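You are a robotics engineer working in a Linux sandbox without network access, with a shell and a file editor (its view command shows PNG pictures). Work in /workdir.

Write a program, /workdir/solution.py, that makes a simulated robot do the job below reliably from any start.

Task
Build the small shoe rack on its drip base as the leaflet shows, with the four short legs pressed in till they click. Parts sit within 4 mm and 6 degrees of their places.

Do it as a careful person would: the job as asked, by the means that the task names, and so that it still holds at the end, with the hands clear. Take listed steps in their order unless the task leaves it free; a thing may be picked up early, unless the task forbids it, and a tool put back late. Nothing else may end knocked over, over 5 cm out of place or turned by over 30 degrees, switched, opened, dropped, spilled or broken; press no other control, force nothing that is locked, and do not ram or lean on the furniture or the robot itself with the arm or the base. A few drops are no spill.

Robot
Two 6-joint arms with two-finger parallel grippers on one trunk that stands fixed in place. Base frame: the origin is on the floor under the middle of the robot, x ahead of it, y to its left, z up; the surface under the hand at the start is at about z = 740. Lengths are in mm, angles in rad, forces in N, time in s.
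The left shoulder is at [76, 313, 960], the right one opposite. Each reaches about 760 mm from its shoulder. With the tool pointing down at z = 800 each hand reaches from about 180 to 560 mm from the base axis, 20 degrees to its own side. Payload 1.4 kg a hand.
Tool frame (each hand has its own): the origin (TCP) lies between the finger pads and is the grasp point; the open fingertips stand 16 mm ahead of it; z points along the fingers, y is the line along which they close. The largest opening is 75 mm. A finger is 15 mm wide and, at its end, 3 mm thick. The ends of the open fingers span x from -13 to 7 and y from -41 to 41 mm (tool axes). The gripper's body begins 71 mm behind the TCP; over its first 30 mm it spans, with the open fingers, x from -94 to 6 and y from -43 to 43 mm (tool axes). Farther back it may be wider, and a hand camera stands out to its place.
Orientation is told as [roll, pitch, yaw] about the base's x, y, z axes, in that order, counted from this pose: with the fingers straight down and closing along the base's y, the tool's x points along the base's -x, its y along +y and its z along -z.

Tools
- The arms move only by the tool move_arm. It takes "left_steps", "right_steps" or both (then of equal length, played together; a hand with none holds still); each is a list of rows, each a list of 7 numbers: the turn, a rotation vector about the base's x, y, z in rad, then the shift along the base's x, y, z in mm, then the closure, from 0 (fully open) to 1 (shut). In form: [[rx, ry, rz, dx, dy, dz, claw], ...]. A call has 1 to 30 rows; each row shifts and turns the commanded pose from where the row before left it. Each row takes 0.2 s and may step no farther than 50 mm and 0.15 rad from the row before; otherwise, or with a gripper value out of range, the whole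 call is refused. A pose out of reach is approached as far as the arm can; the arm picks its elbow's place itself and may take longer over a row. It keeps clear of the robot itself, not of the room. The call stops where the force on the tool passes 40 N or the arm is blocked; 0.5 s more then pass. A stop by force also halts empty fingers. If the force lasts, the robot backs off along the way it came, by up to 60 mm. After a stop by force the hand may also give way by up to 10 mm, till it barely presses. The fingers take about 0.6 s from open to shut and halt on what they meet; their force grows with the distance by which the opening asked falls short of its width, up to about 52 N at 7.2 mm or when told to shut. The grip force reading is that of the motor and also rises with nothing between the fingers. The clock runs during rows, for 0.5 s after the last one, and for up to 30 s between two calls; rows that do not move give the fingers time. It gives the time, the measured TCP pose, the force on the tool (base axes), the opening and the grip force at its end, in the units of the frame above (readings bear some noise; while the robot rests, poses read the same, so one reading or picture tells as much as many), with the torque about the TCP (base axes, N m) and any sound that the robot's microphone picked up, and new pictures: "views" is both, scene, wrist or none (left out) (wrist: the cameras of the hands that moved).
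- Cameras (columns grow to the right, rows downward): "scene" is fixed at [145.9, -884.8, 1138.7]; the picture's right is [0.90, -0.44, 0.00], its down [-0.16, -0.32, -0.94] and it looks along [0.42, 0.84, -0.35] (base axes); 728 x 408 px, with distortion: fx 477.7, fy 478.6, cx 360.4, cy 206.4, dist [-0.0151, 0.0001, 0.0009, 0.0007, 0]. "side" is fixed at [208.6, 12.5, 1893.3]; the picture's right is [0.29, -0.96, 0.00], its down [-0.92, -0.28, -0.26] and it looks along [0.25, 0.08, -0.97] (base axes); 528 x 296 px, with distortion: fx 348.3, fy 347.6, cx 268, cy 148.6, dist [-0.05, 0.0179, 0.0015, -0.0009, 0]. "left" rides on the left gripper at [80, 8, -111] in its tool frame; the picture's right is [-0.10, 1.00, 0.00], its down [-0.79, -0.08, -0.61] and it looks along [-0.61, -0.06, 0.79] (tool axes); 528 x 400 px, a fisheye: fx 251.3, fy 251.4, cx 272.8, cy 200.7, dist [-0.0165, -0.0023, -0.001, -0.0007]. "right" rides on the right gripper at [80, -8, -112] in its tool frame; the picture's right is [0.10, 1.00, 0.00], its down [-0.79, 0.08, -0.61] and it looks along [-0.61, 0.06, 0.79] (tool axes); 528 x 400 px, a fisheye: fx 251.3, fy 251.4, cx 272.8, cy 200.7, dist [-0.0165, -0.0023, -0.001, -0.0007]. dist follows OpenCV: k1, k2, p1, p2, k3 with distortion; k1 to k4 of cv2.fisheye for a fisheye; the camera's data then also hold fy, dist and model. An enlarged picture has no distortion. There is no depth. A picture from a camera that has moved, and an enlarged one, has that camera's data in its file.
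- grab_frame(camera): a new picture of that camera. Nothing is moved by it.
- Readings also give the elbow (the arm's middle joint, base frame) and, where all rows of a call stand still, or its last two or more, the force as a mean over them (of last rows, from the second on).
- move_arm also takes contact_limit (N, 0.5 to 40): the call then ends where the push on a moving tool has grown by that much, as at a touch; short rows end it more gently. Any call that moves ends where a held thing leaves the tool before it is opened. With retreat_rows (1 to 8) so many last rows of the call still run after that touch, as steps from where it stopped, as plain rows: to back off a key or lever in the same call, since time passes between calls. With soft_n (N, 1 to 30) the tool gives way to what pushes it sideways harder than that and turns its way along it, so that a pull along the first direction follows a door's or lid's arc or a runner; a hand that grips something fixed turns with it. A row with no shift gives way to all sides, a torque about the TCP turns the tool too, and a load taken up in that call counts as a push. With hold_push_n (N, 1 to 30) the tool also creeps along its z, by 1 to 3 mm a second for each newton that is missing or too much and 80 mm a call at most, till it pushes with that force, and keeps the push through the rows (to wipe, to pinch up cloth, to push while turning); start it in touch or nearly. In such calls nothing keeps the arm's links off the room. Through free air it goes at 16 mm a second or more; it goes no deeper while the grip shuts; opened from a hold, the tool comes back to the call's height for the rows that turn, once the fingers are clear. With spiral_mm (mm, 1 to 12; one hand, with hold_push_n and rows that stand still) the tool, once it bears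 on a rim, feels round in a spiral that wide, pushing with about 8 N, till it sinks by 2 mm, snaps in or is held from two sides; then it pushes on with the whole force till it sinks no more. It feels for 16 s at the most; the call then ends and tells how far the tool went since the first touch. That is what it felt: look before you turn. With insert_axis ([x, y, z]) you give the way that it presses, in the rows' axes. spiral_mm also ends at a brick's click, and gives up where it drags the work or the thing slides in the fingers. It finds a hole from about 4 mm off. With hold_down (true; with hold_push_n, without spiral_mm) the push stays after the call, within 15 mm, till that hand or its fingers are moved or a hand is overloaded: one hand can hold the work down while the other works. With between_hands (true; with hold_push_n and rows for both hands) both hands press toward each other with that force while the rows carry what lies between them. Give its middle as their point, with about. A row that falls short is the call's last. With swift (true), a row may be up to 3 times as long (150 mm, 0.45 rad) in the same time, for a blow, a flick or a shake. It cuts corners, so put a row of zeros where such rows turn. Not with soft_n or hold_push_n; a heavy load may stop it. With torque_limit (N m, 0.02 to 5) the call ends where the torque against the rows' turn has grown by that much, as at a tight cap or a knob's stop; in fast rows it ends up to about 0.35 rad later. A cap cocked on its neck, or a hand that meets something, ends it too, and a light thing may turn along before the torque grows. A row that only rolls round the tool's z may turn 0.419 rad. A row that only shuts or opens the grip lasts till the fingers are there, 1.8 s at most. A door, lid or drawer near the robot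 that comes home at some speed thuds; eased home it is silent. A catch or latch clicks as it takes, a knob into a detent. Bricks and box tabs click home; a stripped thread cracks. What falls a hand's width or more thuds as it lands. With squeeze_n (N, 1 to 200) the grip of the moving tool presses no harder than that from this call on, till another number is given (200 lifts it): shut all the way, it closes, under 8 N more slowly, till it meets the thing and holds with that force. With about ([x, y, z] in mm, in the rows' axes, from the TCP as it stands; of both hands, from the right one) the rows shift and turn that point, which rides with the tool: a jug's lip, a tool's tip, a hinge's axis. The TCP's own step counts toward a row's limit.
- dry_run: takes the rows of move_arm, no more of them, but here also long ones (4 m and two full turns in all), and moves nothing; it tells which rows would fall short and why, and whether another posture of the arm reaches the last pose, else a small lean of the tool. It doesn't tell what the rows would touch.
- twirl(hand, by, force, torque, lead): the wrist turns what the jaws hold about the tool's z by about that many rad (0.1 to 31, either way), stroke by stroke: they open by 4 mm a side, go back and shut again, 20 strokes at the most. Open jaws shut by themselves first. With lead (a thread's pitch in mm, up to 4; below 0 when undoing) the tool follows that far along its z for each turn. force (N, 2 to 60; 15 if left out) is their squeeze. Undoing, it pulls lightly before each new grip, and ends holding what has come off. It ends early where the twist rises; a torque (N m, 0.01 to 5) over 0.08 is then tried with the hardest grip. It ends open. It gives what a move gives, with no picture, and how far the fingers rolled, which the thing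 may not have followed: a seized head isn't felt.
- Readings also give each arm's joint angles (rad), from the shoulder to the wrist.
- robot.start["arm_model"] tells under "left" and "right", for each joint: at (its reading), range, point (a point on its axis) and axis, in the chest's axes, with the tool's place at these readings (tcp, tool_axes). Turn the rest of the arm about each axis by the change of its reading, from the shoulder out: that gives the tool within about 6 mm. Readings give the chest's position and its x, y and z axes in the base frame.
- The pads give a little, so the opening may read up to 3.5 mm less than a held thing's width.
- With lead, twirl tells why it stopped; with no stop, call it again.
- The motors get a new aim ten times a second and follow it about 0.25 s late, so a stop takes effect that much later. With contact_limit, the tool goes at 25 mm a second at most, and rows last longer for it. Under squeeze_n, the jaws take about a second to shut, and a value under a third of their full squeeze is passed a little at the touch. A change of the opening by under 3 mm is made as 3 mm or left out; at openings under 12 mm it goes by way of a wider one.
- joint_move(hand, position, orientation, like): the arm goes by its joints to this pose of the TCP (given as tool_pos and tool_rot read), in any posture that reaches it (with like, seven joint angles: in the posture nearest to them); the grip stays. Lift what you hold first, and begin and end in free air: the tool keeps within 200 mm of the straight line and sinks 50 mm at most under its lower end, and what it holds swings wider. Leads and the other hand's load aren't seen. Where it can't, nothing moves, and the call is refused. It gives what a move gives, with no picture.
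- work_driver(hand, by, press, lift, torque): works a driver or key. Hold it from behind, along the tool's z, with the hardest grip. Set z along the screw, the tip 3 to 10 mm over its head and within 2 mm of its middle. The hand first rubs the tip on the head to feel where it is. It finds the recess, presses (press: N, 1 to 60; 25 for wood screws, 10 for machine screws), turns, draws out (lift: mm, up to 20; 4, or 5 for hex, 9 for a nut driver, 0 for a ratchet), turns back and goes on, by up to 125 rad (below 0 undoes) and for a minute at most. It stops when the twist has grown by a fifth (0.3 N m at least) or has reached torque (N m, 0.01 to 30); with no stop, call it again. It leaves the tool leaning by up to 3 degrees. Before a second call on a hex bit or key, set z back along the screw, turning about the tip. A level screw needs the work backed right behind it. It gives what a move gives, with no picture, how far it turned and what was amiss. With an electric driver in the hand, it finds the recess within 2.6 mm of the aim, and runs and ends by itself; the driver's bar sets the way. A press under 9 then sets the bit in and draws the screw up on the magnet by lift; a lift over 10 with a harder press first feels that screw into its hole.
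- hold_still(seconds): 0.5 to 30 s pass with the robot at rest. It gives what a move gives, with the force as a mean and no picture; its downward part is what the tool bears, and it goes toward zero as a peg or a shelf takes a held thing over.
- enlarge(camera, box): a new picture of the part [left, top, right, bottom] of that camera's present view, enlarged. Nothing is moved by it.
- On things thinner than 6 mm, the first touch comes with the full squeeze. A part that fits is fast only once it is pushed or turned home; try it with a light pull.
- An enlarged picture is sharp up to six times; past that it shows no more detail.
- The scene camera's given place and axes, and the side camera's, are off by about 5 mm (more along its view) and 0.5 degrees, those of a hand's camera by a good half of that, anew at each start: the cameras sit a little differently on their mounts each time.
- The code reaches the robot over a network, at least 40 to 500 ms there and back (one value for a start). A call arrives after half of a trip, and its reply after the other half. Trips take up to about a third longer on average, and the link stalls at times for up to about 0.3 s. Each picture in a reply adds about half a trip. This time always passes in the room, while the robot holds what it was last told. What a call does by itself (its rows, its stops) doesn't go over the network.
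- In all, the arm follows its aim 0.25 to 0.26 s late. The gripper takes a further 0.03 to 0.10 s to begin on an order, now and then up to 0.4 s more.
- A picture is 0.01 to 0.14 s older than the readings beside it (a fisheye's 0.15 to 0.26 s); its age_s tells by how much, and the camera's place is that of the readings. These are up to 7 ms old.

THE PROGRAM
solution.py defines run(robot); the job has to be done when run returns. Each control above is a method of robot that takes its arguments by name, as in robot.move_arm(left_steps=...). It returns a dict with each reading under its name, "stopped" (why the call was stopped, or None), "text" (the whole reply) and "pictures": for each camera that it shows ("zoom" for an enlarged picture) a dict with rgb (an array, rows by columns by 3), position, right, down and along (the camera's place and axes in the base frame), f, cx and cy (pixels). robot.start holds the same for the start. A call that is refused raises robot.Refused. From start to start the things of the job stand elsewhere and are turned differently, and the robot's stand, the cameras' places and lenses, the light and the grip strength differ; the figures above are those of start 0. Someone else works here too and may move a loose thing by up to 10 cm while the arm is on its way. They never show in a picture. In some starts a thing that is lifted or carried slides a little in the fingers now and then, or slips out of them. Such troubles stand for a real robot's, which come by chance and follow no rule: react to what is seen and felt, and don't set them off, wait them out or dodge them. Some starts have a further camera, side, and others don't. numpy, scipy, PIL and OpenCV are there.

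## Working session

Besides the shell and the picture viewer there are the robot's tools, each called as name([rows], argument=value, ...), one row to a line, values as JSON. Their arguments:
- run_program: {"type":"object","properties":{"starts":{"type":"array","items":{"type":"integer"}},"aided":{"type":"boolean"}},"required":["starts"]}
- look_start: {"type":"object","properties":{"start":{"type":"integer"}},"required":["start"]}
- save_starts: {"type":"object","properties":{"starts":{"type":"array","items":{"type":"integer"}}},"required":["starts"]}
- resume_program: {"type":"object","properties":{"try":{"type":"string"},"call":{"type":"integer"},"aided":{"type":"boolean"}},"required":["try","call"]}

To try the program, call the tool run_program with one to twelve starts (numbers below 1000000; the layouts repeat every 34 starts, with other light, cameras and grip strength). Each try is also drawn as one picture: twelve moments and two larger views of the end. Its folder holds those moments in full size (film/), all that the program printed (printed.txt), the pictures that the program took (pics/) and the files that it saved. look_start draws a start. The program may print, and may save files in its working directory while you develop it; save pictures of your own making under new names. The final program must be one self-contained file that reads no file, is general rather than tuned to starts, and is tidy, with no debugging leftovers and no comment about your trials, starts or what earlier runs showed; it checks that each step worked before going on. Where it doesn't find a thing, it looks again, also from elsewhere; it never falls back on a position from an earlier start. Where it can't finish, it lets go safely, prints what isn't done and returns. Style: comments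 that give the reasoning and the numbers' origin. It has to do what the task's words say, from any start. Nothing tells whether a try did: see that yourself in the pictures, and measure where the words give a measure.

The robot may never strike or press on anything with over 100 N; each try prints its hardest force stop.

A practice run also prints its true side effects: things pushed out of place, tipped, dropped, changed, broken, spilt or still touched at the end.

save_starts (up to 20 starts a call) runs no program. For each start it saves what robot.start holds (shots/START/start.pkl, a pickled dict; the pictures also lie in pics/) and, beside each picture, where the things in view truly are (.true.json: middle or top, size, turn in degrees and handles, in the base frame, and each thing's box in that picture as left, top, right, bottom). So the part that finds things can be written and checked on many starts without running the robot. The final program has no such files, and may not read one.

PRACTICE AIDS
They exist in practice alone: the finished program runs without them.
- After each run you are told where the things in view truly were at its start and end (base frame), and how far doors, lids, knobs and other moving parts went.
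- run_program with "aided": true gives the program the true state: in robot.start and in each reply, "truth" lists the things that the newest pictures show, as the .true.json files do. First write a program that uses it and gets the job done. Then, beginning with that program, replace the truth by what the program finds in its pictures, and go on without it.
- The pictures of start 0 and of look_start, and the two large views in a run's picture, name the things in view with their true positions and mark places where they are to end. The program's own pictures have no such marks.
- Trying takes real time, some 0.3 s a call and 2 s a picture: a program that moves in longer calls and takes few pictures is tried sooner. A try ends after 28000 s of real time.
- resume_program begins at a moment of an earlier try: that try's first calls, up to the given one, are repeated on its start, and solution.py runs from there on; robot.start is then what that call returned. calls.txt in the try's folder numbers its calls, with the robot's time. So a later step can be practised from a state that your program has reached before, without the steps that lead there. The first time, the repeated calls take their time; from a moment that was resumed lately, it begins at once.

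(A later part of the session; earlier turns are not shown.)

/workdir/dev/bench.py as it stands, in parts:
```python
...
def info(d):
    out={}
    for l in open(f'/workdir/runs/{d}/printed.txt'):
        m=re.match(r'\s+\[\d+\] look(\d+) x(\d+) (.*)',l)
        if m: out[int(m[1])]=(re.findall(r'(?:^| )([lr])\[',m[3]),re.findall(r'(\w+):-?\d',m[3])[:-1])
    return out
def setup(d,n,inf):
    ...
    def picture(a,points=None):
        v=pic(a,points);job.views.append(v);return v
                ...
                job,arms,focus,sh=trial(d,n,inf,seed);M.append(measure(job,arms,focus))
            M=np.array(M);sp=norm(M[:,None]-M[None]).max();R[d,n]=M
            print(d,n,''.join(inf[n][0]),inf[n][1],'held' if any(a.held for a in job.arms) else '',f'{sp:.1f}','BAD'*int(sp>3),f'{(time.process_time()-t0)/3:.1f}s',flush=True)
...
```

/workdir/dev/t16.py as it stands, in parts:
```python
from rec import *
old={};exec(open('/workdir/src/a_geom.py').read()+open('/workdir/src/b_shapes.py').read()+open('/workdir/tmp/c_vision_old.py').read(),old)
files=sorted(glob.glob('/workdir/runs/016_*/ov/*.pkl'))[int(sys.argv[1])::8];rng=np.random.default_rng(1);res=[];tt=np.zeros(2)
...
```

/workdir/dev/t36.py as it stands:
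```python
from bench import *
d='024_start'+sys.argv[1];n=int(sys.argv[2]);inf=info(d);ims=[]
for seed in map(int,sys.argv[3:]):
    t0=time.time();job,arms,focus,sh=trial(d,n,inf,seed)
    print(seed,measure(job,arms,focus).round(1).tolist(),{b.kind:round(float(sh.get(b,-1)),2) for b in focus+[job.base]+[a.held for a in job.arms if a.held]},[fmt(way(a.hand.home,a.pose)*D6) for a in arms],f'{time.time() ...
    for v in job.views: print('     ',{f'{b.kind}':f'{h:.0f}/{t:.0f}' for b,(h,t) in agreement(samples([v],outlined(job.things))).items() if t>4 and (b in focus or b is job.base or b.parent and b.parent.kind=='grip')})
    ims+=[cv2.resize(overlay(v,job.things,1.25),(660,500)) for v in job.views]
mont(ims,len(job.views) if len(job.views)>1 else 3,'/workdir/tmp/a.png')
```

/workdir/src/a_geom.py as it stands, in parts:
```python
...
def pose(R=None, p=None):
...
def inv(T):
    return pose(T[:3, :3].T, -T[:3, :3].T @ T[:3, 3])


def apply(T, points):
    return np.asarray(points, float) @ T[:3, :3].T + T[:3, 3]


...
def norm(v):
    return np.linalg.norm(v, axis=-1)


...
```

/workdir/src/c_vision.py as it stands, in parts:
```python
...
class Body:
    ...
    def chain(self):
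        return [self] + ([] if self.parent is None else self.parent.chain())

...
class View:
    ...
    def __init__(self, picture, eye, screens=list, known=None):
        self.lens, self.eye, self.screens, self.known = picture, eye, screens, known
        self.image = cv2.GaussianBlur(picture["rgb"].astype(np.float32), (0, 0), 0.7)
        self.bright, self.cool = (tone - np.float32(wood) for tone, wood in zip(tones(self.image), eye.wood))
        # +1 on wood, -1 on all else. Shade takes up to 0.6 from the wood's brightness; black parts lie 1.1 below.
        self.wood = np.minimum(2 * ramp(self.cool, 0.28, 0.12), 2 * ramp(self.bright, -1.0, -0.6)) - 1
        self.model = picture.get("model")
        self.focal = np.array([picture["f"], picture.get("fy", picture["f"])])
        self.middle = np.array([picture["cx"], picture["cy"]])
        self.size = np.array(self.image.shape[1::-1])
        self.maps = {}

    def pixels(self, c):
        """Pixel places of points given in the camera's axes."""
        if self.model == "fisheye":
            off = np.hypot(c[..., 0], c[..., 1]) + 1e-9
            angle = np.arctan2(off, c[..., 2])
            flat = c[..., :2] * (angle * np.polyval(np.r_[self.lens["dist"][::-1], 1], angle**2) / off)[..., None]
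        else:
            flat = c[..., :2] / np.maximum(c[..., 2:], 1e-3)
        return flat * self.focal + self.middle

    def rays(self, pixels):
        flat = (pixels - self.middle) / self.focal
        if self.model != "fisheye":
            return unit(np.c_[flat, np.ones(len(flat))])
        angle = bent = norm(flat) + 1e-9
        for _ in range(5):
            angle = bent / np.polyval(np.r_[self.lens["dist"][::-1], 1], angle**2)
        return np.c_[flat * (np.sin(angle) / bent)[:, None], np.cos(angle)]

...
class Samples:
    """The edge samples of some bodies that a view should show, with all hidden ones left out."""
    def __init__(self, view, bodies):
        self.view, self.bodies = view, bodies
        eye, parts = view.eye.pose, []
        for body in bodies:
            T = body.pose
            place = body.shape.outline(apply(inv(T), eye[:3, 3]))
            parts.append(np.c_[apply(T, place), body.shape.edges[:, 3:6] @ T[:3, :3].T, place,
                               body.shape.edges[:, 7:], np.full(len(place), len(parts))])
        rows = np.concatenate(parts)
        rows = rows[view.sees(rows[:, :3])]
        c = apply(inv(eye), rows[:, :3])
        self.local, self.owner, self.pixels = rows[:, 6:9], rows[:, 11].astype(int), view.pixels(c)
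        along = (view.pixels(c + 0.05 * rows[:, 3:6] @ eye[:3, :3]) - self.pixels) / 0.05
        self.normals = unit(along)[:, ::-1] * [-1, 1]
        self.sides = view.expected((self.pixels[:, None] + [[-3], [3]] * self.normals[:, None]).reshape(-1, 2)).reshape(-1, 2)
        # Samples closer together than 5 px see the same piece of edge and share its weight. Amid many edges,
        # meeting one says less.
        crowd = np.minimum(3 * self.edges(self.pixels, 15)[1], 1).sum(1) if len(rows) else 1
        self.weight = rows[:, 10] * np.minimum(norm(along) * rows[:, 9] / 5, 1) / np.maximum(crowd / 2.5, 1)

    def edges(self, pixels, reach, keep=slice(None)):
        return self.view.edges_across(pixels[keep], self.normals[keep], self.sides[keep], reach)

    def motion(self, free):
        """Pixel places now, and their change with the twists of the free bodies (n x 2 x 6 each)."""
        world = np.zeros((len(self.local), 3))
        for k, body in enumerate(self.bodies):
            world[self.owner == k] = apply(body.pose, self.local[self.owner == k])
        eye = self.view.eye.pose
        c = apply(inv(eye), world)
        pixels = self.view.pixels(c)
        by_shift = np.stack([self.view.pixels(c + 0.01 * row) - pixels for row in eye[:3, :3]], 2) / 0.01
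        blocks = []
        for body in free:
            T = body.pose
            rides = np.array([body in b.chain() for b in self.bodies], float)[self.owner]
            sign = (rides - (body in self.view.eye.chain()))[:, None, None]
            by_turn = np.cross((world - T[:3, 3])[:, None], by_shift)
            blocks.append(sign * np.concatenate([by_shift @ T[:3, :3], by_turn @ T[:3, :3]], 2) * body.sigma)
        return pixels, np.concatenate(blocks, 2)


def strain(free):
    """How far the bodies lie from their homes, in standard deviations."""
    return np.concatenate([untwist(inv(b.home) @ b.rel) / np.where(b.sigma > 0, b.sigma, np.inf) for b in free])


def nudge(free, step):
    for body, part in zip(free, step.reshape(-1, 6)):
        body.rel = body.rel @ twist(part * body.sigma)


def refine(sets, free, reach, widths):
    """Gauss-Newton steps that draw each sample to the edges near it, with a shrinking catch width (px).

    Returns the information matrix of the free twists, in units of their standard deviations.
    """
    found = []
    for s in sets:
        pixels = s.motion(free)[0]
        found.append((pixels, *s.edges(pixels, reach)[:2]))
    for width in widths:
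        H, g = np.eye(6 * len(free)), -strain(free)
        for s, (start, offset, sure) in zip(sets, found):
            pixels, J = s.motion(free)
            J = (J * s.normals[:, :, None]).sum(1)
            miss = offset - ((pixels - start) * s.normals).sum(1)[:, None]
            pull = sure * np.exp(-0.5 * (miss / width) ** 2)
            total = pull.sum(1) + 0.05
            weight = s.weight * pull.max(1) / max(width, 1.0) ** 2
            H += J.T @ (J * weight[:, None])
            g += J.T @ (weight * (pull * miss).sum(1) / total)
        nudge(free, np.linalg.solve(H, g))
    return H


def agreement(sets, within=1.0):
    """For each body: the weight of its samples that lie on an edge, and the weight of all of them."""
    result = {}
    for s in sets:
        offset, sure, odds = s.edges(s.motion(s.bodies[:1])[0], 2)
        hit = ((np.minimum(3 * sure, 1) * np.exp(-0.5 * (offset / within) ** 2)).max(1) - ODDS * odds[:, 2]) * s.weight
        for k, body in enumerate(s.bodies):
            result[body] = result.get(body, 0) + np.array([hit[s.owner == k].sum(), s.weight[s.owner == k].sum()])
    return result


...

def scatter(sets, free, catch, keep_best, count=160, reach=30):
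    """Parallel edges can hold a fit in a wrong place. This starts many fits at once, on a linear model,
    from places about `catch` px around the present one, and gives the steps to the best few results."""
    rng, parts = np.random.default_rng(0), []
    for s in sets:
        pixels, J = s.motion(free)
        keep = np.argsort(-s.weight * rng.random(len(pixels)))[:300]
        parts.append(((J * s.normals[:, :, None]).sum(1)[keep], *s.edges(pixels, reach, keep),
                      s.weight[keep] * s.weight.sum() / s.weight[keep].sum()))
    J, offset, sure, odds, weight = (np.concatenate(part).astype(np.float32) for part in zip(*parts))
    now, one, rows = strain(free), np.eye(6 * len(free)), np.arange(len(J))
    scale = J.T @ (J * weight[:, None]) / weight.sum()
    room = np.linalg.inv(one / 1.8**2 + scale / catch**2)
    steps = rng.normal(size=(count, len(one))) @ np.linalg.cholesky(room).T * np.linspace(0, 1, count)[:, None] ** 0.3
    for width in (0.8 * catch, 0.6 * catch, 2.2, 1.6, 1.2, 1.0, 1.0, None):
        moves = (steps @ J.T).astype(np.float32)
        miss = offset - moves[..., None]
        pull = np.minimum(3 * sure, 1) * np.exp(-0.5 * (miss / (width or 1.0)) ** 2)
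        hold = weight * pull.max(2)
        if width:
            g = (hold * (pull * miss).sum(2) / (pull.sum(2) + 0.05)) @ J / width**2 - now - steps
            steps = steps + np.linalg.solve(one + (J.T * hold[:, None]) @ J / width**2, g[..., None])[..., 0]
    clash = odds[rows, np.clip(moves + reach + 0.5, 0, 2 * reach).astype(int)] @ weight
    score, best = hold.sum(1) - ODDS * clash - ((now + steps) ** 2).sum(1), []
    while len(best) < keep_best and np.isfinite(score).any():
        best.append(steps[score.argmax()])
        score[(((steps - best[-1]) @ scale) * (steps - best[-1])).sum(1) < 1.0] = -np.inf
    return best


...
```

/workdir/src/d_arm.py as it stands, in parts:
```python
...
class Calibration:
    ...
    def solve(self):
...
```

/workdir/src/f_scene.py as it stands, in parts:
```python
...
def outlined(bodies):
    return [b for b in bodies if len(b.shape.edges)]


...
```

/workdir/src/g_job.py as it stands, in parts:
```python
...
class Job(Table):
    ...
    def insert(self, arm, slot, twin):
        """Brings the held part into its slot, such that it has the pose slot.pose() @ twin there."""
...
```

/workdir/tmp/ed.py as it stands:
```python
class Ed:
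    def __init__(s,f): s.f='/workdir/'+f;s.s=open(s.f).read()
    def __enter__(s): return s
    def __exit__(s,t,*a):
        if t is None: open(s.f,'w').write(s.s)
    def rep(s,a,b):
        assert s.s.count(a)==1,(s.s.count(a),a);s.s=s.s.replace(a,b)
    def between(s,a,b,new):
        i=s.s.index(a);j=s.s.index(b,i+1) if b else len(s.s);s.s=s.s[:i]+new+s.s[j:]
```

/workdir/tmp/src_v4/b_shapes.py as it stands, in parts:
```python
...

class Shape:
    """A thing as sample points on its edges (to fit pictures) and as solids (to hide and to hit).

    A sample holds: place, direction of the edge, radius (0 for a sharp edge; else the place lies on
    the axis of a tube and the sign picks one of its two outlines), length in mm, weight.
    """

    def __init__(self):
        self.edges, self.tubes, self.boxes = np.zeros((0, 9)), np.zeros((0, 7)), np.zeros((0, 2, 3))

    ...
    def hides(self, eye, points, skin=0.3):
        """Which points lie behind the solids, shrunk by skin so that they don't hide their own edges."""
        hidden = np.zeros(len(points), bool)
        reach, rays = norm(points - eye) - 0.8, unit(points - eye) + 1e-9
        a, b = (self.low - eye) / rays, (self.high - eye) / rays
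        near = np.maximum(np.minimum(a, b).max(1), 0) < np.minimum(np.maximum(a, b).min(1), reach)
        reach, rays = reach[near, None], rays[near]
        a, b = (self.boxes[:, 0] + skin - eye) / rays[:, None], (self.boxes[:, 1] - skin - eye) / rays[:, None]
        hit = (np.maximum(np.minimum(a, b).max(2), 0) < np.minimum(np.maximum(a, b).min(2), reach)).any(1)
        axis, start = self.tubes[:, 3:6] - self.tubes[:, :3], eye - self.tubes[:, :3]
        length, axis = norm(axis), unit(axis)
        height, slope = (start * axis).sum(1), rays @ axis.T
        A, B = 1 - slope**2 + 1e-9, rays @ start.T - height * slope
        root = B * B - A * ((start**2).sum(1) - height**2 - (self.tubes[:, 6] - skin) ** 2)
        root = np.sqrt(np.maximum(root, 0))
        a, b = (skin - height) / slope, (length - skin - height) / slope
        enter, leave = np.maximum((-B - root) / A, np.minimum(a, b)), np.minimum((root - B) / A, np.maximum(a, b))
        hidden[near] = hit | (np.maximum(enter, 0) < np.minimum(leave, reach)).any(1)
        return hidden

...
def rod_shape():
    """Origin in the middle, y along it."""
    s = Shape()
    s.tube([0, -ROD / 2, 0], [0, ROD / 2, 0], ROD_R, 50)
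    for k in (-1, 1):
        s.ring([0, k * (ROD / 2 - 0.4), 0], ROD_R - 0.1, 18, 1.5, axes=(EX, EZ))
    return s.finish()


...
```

```bash
cd /workdir && python3 - <<'E'
import sys;sys.path.insert(0,'/workdir/tmp')
from ed import Ed
with Ed('src/a_geom.py') as e:
    e.rep("    return np.linalg.norm(v, axis=-1)\n",'    return np.sqrt(np.einsum("...i,...i", v, v))\n')
with Ed('src/b_shapes.py') as e:
    e.rep("ROD_R - 0.1, 18, 1.5,","ROD_R - 0.1, 18, 3,")
    e.rep('''        a, b = (self.low - eye) / rays, (self.high - eye) / rays
        near = np.maximum(np.minimum(a, b).max(1), 0) < np.minimum(np.maximum(a, b).min(1), reach)
        reach, rays = reach[near, None], rays[near]
        a, b = (self.boxes[:, 0] + skin - eye) / rays[:, None], (self.boxes[:, 1] - skin - eye) / rays[:, None]
        hit = (np.maximum(np.minimum(a, b).max(2), 0) < np.minimum(np.maximum(a, b).min(2), reach)).any(1)
''','''        near = pierces(self.low - eye, self.high - eye, rays, reach)
        if not near.any():
            return hidden
        reach, rays = reach[near, None], rays[near]
        hit = pierces(self.boxes[:, 0] + skin - eye, self.boxes[:, 1] - skin - eye, rays[:, None], reach).any(1)
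''')
    e.rep('''class Shape:
''','''def pierces(low, high, rays, reach):
    """Whether rays from the origin enter the boxes from low to high within that reach."""
    enter = 0
    for k in range(3):
        a, b = low[..., k] / rays[..., k], high[..., k] / rays[..., k]
        enter, reach = np.maximum(enter, np.minimum(a, b)), np.minimum(reach, np.maximum(a, b))
    return enter < reach


class Shape:
''')
with Ed('src/c_vision.py') as e:
    e.rep('''        miss = offset - moves[..., None]
        pull = np.minimum(3 * sure, 1) * np.exp(-0.5 * (miss / (width or 1.0)) ** 2)
        hold = weight * pull.max(2)
        if width:
            g = (hold * (pull * miss).sum(2) / (pull.sum(2) + 0.05)) @ J / width**2 - now - steps
            steps = steps + np.linalg.solve(one + (J.T * hold[:, None]) @ J / width**2, g[..., None])[..., 0]
    clash = odds[rows, np.clip(moves + reach + 0.5, 0, 2 * reach).astype(int)] @ weight
''','''        # What each sample earns, and where it is drawn to, is tabled by its move in half pixels.
        pull = np.minimum(3 * sure, 1) * np.exp(-0.5 * ((offset - table) / (width or 1.0)) ** 2)
        at = np.clip(2 * (moves + reach) + 0.5, 0, 4 * reach).astype(int)
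        hold = weight * pull.max(0)[at, rows]
        if width:
            g = (hold * (((pull * offset).sum(0) / (pull.sum(0) + 1e-6))[at, rows] - moves)) @ J / width**2 - now - steps
            steps = steps + np.linalg.solve(one + (J.T * hold[:, None]) @ J / width**2, g[..., None])[..., 0]
    clash = odds[rows, at // 2] @ weight
''')
    e.rep('''    now, one, rows = strain(free), np.eye(6 * len(free)), np.arange(len(J))
''','''    offset, sure = (np.ascontiguousarray(part.T[:, None]) for part in (offset, sure))
    table = np.arange(-reach, reach + 0.1, 0.5, dtype=np.float32)[:, None]
    now, one, rows = strain(free), np.eye(6 * len(free)), np.arange(len(J))
''')
    e.rep("count=160, reach=30):","count=160):")
    e.rep("    rng, parts = np.random.default_rng(0), []\n    for s in sets:\n        pixels, J = s.motion(free)\n        keep = np.argsort(-s.weight * rng.random(len(pixels)))[:300]","    rng, parts, reach = np.random.default_rng(0), [], 10 + 2 * catch\n    for s in sets:\n        pixels, J = s.motion(free)\n        keep = np.argsort(-s.weight * rng.random(len(pixels)))[:300]")
    e.between("    def motion(self, free):","def strain",'''    def places(self):
        """The samples' places as the bodies are now: in the room, in the camera's axes and in the picture."""
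        world = np.concatenate([apply(body.pose, part) for body, part in self.parts])
        c = apply(inv(self.view.eye.pose), world)
        return world, c, self.view.pixels(c)

    def motion(self, free):
        """Pixel places now, and their change with the twists of the free bodies (n x 2 x 6 each)."""
        world, c, pixels = self.places()
        by_shift = (self.view.pixels(c + 0.01 * self.view.eye.pose[:3, None, :3]) - pixels).transpose(1, 2, 0) / 0.01
        by_turn, blocks = np.cross(world[:, None], by_shift), []
        for body in free:
            T = body.pose
            rides = np.array([body in b.chain() for b in self.bodies], float)[self.owner]
            sign = (rides - (body in self.view.eye.chain()))[:, None, None]
            blocks.append(sign * body.sigma * np.concatenate(
                [by_shift @ T[:3, :3], by_turn @ T[:3, :3] + by_shift @ np.cross(T[:3, 3], T[:3, :3].T).T], 2))
        return pixels, np.concatenate(blocks, 2)


''')
    e.rep('''        self.local, self.owner, self.pixels = rows[:, 6:9], rows[:, 11].astype(int), view.pixels(c)
''','''        self.owner, self.pixels = rows[:, 11].astype(int), view.pixels(c)
        self.parts = [(bodies[k], rows[self.owner == k, 6:9]) for k in np.unique(self.owner)]
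''')
    e.rep("        pixels = s.motion(free)[0]\n","        pixels = s.places()[2]\n")
    e.rep("s.edges(s.motion(s.bodies[:1])[0], 2)","s.edges(s.places()[2], 2)")
    e.rep("            result[body] = result.get(body, 0) + np.array([hit[s.owner == k].sum(), s.weight[s.owner == k].sum()])","            result[body] = result.get(body, 0) + both[k]")
    e.rep("        for k, body in enumerate(s.bodies):\n            result","        both = np.stack([np.bincount(s.owner, part, len(s.bodies)) for part in (hit, s.weight)], 1)\n        for k, body in enumerate(s.bodies):\n            result")
    e.rep("(angle * np.polyval(np.r_[self.lens[\"dist\"][::-1], 1], angle**2) / off)","(angle * np.polyval(self.bend, angle**2) / off)")
    e.rep("bent / np.polyval(np.r_[self.lens[\"dist\"][::-1], 1], angle**2)","bent / np.polyval(self.bend, angle**2)")
    e.rep('        self.model = picture.get("model")\n','        self.model, self.bend = picture.get("model"), np.r_[picture.get("dist", [])[::-1], 1]\n')
E
cat > tmp/chk.py <<'E'
import sys;sys.path.insert(0,'/workdir/dev')
from bench import *
job,arms,focus,close=setup('024_start15',28,info('024_start15'));v=job.picture(arms[1]);s=Samples(v,outlined(job.things));free=[arms[0].hand,arms[1].hand,focus[0]]
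p,J=s.motion(free);st=np.random.default_rng(0).normal(size=18)*.05;nudge(free,st);print(abs(s.places()[2]-p).max(),abs(s.places()[2]-p-J@st).max())
E
export OMP_NUM_THREADS=1 OPENBLAS_NUM_THREADS=1; python3 tmp/chk.py; python3 dev/t36.py 15 28 0 1 2 | grep -v '^  '; python3 -m cProfile -s tottime dev/t36.py 15 28 0 1 | sed -n 11,30p | cut -c1-130
```

```text
0.34809056013540385 0.0001618385616481144
0 [[3.7, -42.6, 66.3], [-3.3, 40.1, 51.8]] {'bar': 0.75, 'base': 0.58, 'rod': 0.72} ['[-0.8 2.8 2.9 -0.1 0.0 0.0]', '[-2.0 -0.7 1.4 0.1 -0.1 0.0]'] 2.6s
1 [[4.3, -39.2, 68.0], [-3.8, 41.0, 51.3]] {'bar': 0.75, 'base': 0.58, 'rod': 0.64} ['[-1.8 3.9 0.5 -2.0 0.1 0.9]', '[4.1 -1.4 8.7 1.7 1.9 -0.4]'] 2.5s
2 [[3.9, -42.5, 66.4], [-3.4, 39.8, 51.9]] {'bar': 0.75, 'base': 0.58, 'rod': 0.73} ['[5.0 3.8 0.6 -0.6 -1.6 -0.5]', '[-5.4 -4.3 3.2 0.3 0.1 0.6]'] 2.5s
         2620510 function calls (2531818 primitive calls) in 6.886 seconds

   Ordered by: internal time

   ncalls  tottime  percall  cumtime  percall filename:lineno(function)
       46    1.006    0.022    1.364    0.030 c_vision.py:287(scatter)
    10560    0.470    0.000    0.470    0.000 {remap}
    43356    0.388    0.000    0.388    0.000 {method 'reduce' of 'numpy.ufunc' objects}
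     1760    0.338    0.000    1.248    0.001 c_vision.py:127(edges_across)
     2716    0.335    0.000    0.951    0.000 c_vision.py:198(motion)
       40    0.257    0.006    0.535    0.013 c_vision.py:147(edge_score)
    10560    0.236    0.000    0.633    0.000 c_vision.py:133(<genexpr>)
     8832    0.185    0.000    0.576    0.000 b_shapes.py:77(hides)
    10730    0.176    0.000    0.176    0.000 b_shapes.py:15(pierces)
    38012    0.173    0.000    0.180    0.000 a_geom.py:59(apply)
     7508    0.159    0.000    0.236    0.000 c_vision.py:77(pixels)
    28904    0.140    0.000    0.140    0.000 {built-in method numpy._core._multiarray_umath.c_einsum}
     8192    0.140    0.000    0.382    0.000 numeric.py:1556(cross)
      316    0.110    0.000    1.843    0.006 c_vision.py:222(refine)
        1    0.100    0.100    0.100    0.100 {imwrite}
```

```bash
cd /workdir && cat > dev/runbench.sh <<'E'
#!/bin/bash
export OMP_NUM_THREADS=1 OPENBLAS_NUM_THREADS=1
t=$1; shift
for p in 0 1; do python3 dev/bench.py $t $p/2 "$@" > tmp/$t$p.txt 2>&1 & done; wait
cat tmp/$t?.txt | wc -l
cat tmp/$t?.txt | sort -k1,1 -k2,2n | grep -E "BAD|Error" | sed "s/^..._start//;s/[]',[]//g;s/ BAD.*//" | paste - - -
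E
chmod +x dev/runbench.sh; time dev/runbench.sh new 024_start1 024_start15 024_start25 024_start7
```

```text
209
1 9 l holder leg  10.7	1 32 rl bar bar held 8.2	1 33 rl bar bar held 8.1
1 54 lr post post held 17.3	1 64 rl bar bar held 5.5	1 68 rl bar bar held 6.2
1 70 rl rod  3.4	15 28 rl bar bar held 3.8	15 30 rl rod  6.3
15 32 l base  3.2	15 33 l base  3.9	15 34 l base  4.9
25 12 l holder leg  10.0	25 17 lr  held 8.7	25 19 lr  held 10.7
25 21 lr  held 16.9	25 22 lr  held 14.5	25 23 lr  held 11.8
25 26 lr  held 10.1	25 28 lr  held 3.9	25 30 lr  held 3.5
25 32 lr  held 11.2	25 50 rl bar bar held 12.9	25 51 rl bar bar held 4.5
25 54 rl bar bar held 11.3	25 56 r rest rod  3.2	25 74 r  held 4.9
25 75 r bar  6.6	25 80 r  held 4.2	7 9 l holder leg  9.8
7 12 r hand held 3.9	7 22 rl leg leg held 4.5	7 40 lr bar held 3.4
7 58 rl bar  3.6	7 62 rl rod  3.5	7 64 rl bar bar held 8.6
7 76 r hand held 7.8		dev/runbench.sh: line 4:  5904 Killed                     python3 dev/bench.py $t $p/2 "$@" > tmp/$t$p.txt 2>&1

real	8m28.447s
user	14m21.572s
sys	0m17.187s
```

```bash
cd /workdir && sed -i 's/M=np.array(M);sp=/import gc;gc.collect();M=np.array(M);sp=/' dev/bench.py && export OMP_NUM_THREADS=1 OPENBLAS_NUM_THREADS=1; python3 dev/t36.py 7 9 0 1 2; python3 dev/t36.py 25 12 0 1 2; python3 dev/t36.py 1 9 0 1 2
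```

```text
0 [[-28.4, 14.6, 48.7]] {'holder': 0.7, 'leg': 0.76, 'base': 0.9} ['[-2.5 10.3 0.4 0.2 0.1 1.3]'] 1.0s
      {'base': '67/74', 'holder': '21/30', 'leg': '13/17'}
1 [[-28.4, 14.6, 48.7]] {'holder': 0.7, 'leg': 0.76, 'base': 0.9} ['[-3.3 -0.5 9.8 -1.6 -2.1 2.3]'] 1.0s
      {'base': '67/74', 'holder': '20/29', 'leg': '13/17'}
2 [[-28.3, 14.6, 39.0]] {'holder': 0.38, 'leg': 0.77, 'base': 0.76} ['[-0.8 26.3 5.5 -1.8 3.3 0.2]'] 2.1s
      {'base': '27/35', 'holder': '8/21', 'leg': '11/15'}
0 [[-22.9, 28.8, 50.2]] {'holder': 0.59, 'leg': 0.7, 'base': 0.58} ['[-5.7 16.6 -2.9 -0.1 0.8 3.1]'] 0.8s
      {'base': '9/16', 'holder': '24/40', 'leg': '18/26'}
1 [[-22.6, 28.7, 40.3]] {'holder': 0.3, 'leg': 0.75, 'base': -0.35} ['[-15.7 12.1 -6.3 -6.8 2.8 -1.7]'] 0.7s
      {'base': '-4/12', 'holder': '11/38', 'leg': '14/18'}
2 [[-22.9, 28.8, 50.3]] {'holder': 0.57, 'leg': 0.71, 'base': 0.62} ['[-9.1 12.3 -14.9 -4.1 4.6 2.9]'] 0.7s
      {'base': '10/16', 'holder': '23/40', 'leg': '19/26'}
0 [[1.3, -0.0, 88.0]] {'holder': 0.62, 'leg': 0.88, 'base': -1.0} ['[-3.2 -0.7 -0.0 -1.3 -0.1 0.5]'] 0.8s
      {'holder': '12/20', 'leg': '27/31'}
1 [[1.3, -0.0, 88.0]] {'holder': 0.62, 'leg': 0.88, 'base': -1.0} ['[10.1 -8.4 9.9 -0.6 -3.4 1.4]'] 0.7s
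      {'holder': '12/20', 'leg': '27/31'}
2 [[0.8, -0.4, 77.3]] {'holder': 0.18, 'leg': 0.61, 'base': -1.0} ['[-13.2 18.8 5.4 -6.2 1.1 -0.8]'] 0.9s
      {'holder': '4/23', 'leg': '20/32'}
```

View /workdir/tmp/a.png

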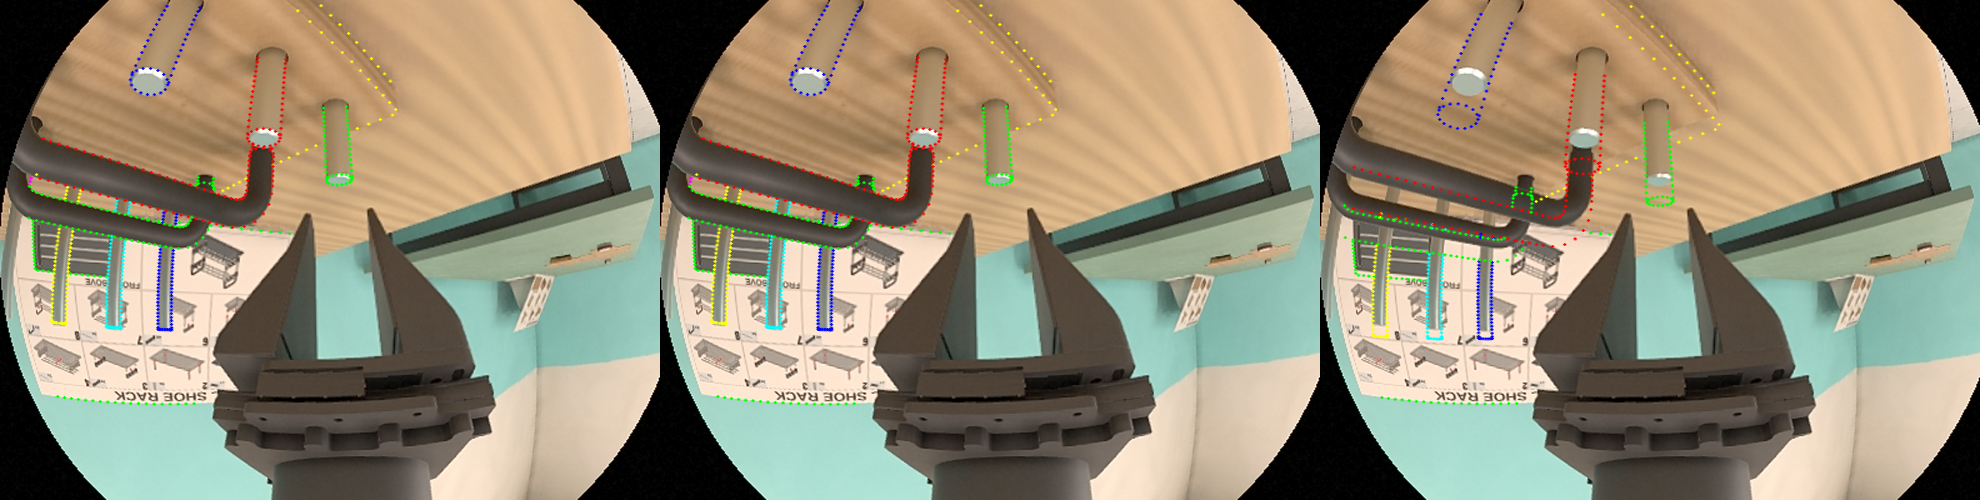

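```bash
cd /workdir && export OMP_NUM_THREADS=1 OPENBLAS_NUM_THREADS=1; for a in "1 32" "1 33" "25 50" "25 54" "7 64" "1 64" "1 68"; do echo $a; python3 dev/t36.py $a 0 1 2 | grep -v '^  '; done;  python3 dev/t36.py 1 54 0 1 2
```

```text
1 32
0 [[-2.7, 39.9, 62.2], [3.0, -44.7, 50.6]] {'bar': 0.61, 'base': 0.59, 'rod': 0.63} ['[-0.8 1.6 -0.2 0.1 -0.0 0.3]', '[0.2 -0.6 -0.1 0.0 0.3 -0.1]'] 3.0s
1 [[-2.7, 43.4, 69.5], [3.2, -44.3, 50.2]] {'bar': 0.62, 'base': 0.59, 'rod': 0.7} ['[5.3 4.2 -1.8 0.5 -0.0 1.1]', '[4.2 -5.6 -3.8 -1.5 0.8 0.1]'] 2.9s
2 [[-3.6, 40.0, 62.1], [3.9, -45.0, 50.7]] {'bar': 0.61, 'base': 0.6, 'rod': 0.61} ['[-5.8 0.5 -1.4 0.4 1.8 -0.4]', '[-2.9 0.6 3.6 -0.6 0.2 1.1]'] 3.0s
1 33
0 [[-4.4, 36.9, 54.8], [5.1, -42.1, 52.8]] {'bar': 0.64, 'base': 0.58, 'rod': 0.7} ['[-0.2 0.7 0.1 0.0 0.0 0.1]', '[-0.1 -0.3 -1.2 0.0 0.3 -0.2]'] 1.7s
1 [[-4.4, 36.7, 54.7], [5.1, -42.0, 52.8]] {'bar': 0.63, 'base': 0.59, 'rod': 0.71} ['[-8.3 2.6 0.2 -0.4 0.1 -0.2]', '[0.2 -0.4 -1.2 0.0 0.3 -0.1]'] 1.6s
2 [[-4.5, 40.4, 61.9], [5.1, -42.3, 52.9]] {'bar': 0.63, 'base': 0.58, 'rod': 0.8} ['[2.9 -2.2 -0.6 -0.4 0.7 1.0]', '[-0.2 -0.3 -1.2 0.0 0.2 -0.2]'] 1.7s
25 50
0 [[2.8, -45.2, 33.7], [-3.4, 45.8, 43.0]] {'bar': -1.0, 'base': 0.72, 'rod': 0.53} ['[0.8 0.0 0.6 -0.0 -0.1 -0.0]', '[-2.5 -1.1 -0.6 0.3 0.4 -0.2]'] 1.3s
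1 [[6.9, -38.4, 43.8], [-7.3, 42.5, 45.2]] {'bar': -1.0, 'base': 0.56, 'rod': 0.67} ['[1.2 6.5 3.1 -0.0 0.3 -0.4]', '[-1.2 -1.0 0.2 -0.0 0.0 -0.1]'] 1.2s
2 [[0.2, -41.3, 37.0], [-0.9, 46.4, 42.5]] {'bar': -1.0, 'base': 0.72, 'rod': 0.67} ['[3.1 -4.7 -3.2 0.7 0.1 0.1]', '[-2.6 -0.8 -0.4 0.2 0.4 -0.2]'] 1.2s
25 54
0 [[-5.9, 0.8, 64.6], [5.5, -3.5, 57.8]] {'bar': 0.73, 'base': 0.65, 'rod': 0.49} ['[-0.8 0.6 -1.6 -0.1 -0.2 0.0]', '[-1.2 -0.2 0.3 0.1 -0.1 0.0]'] 3.0s
1 [[-8.3, 0.8, 64.8], [7.8, -2.2, 56.6]] {'bar': 0.72, 'base': 0.62, 'rod': 0.45} ['[-5.2 -0.1 4.7 0.2 -1.5 0.2]', '[-0.8 1.5 5.7 0.8 0.4 -0.2]'] 3.1s
2 [[-2.2, 1.5, 69.2], [1.6, -6.8, 65.0]] {'bar': 0.71, 'base': 0.59, 'rod': 0.29} ['[-6.3 0.2 -0.7 -0.1 -0.4 -1.2]', '[-0.7 0.2 -0.1 -0.2 -0.8 -0.5]'] 3.2s
7 64
0 [[9.2, 1.2, 55.9], [-9.9, 3.6, 70.1]] {'bar': -1.0, 'base': 0.72, 'rod': 0.74} ['[-0.7 -0.3 1.1 0.0 -0.0 -0.1]', '[-1.7 -0.1 1.9 0.1 -0.1 -0.2]'] 1.8s
1 [[8.9, 0.4, 55.2], [-10.0, 3.4, 70.2]] {'bar': -1.0, 'base': 0.73, 'rod': 0.75} ['[2.0 -1.4 2.6 -0.5 0.0 -1.1]', '[-2.8 6.5 -1.5 -0.4 -0.1 0.8]'] 1.8s
2 [[16.1, 3.0, 59.1], [-15.8, 6.9, 65.2]] {'bar': -1.0, 'base': 0.69, 'rod': 0.7} ['[-1.2 -0.5 1.7 1.5 -0.2 -0.4]', '[1.1 -3.3 -5.9 0.6 0.5 -0.0]'] 1.8s
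1 64
0 [[10.6, -1.7, 35.4], [-8.2, 2.2, 41.4]] {'bar': -1.0, 'base': 0.81, 'rod': 0.86} ['[-0.2 0.2 0.9 0.2 -0.2 0.1]', '[-0.2 -1.1 -0.8 0.2 -0.1 -0.2]'] 1.3s
1 [[6.3, -1.9, 35.0], [-3.8, 2.1, 41.3]] {'bar': -1.0, 'base': 0.81, 'rod': 0.87} ['[2.8 -0.0 1.1 -0.8 -0.2 -0.5]', '[-0.3 -1.1 -0.8 0.2 -0.1 -0.2]'] 1.3s
2 [[5.2, -1.6, 34.9], [-2.7, 2.3, 41.1]] {'bar': -1.0, 'base': 0.81, 'rod': 0.86} ['[-0.1 -0.9 1.1 1.5 -0.1 -0.9]', '[-0.3 -1.1 -0.8 0.2 -0.1 -0.2]'] 1.2s
1 68
0 [[-5.8, 36.7, 67.0], [7.1, -43.8, 52.4]] {'bar': 0.81, 'base': 0.68, 'rod': 0.73} ['[0.4 -1.2 1.4 -0.0 0.2 0.2]', '[-2.1 -2.1 1.5 0.2 0.1 0.3]'] 2.3s
1 [[-5.2, 36.6, 66.8], [7.0, -43.7, 52.4]] {'bar': 0.81, 'base': 0.68, 'rod': 0.74} ['[-0.5 1.0 3.1 0.4 0.1 0.3]', '[-1.1 -0.5 -1.4 0.4 0.3 0.1]'] 2.2s
2 [[-5.6, 32.2, 62.7], [6.6, -44.9, 52.9]] {'bar': 0.81, 'base': 0.58, 'rod': 0.64} ['[1.2 -0.7 0.6 0.3 0.3 -0.7]', '[-6.0 0.4 4.5 0.8 0.9 -1.0]'] 2.3s
0 [[-3.3, -0.3, 129.3], [-0.6, -0.7, 123.2]] {'post': 0.84, 'base': 0.74, 'bar': 0.66} ['[-0.5 0.4 0.3 0.1 -0.8 0.2]', '[-0.9 1.1 -0.7 0.1 -0.4 0.2]'] 1.7s
      {'base': '32/42', 'bar': '32/51', 'post': '27/32'}
      {'base': '21/33', 'bar': '60/97', 'post': '61/69'}
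      {'base': '12/12', 'bar': '31/38', 'post': '45/54'}
1 [[2.8, -3.3, 129.6], [-3.0, -17.7, 122.2]] {'post': 0.28, 'base': 0.58, 'bar': 0.61} ['[-3.0 2.0 4.1 -0.4 -0.9 0.0]', '[-0.7 0.6 -0.6 0.1 -0.4 0.2]'] 1.9s
      {'base': '32/42', 'bar': '25/48', 'post': '22/47'}
      {'base': '21/33', 'bar': '59/99', 'post': '64/74'}
      {'base': '2/20', 'bar': '29/39', 'post': '14/83'}
2 [[2.8, -3.4, 129.5], [-0.5, -0.7, 123.2]] {'post': 0.83, 'base': 0.75, 'bar': 0.66} ['[-2.0 4.7 1.6 0.5 -0.6 -0.5]', '[-0.6 0.7 -0.7 0.1 -0.4 0.2]'] 1.6s
      {'base': '32/42', 'bar': '32/51', 'post': '28/32'}
      {'base': '22/33', 'bar': '60/97', 'post': '64/74'}
      {'base': '12/12', 'bar': '32/38', 'post': '44/55'}
```

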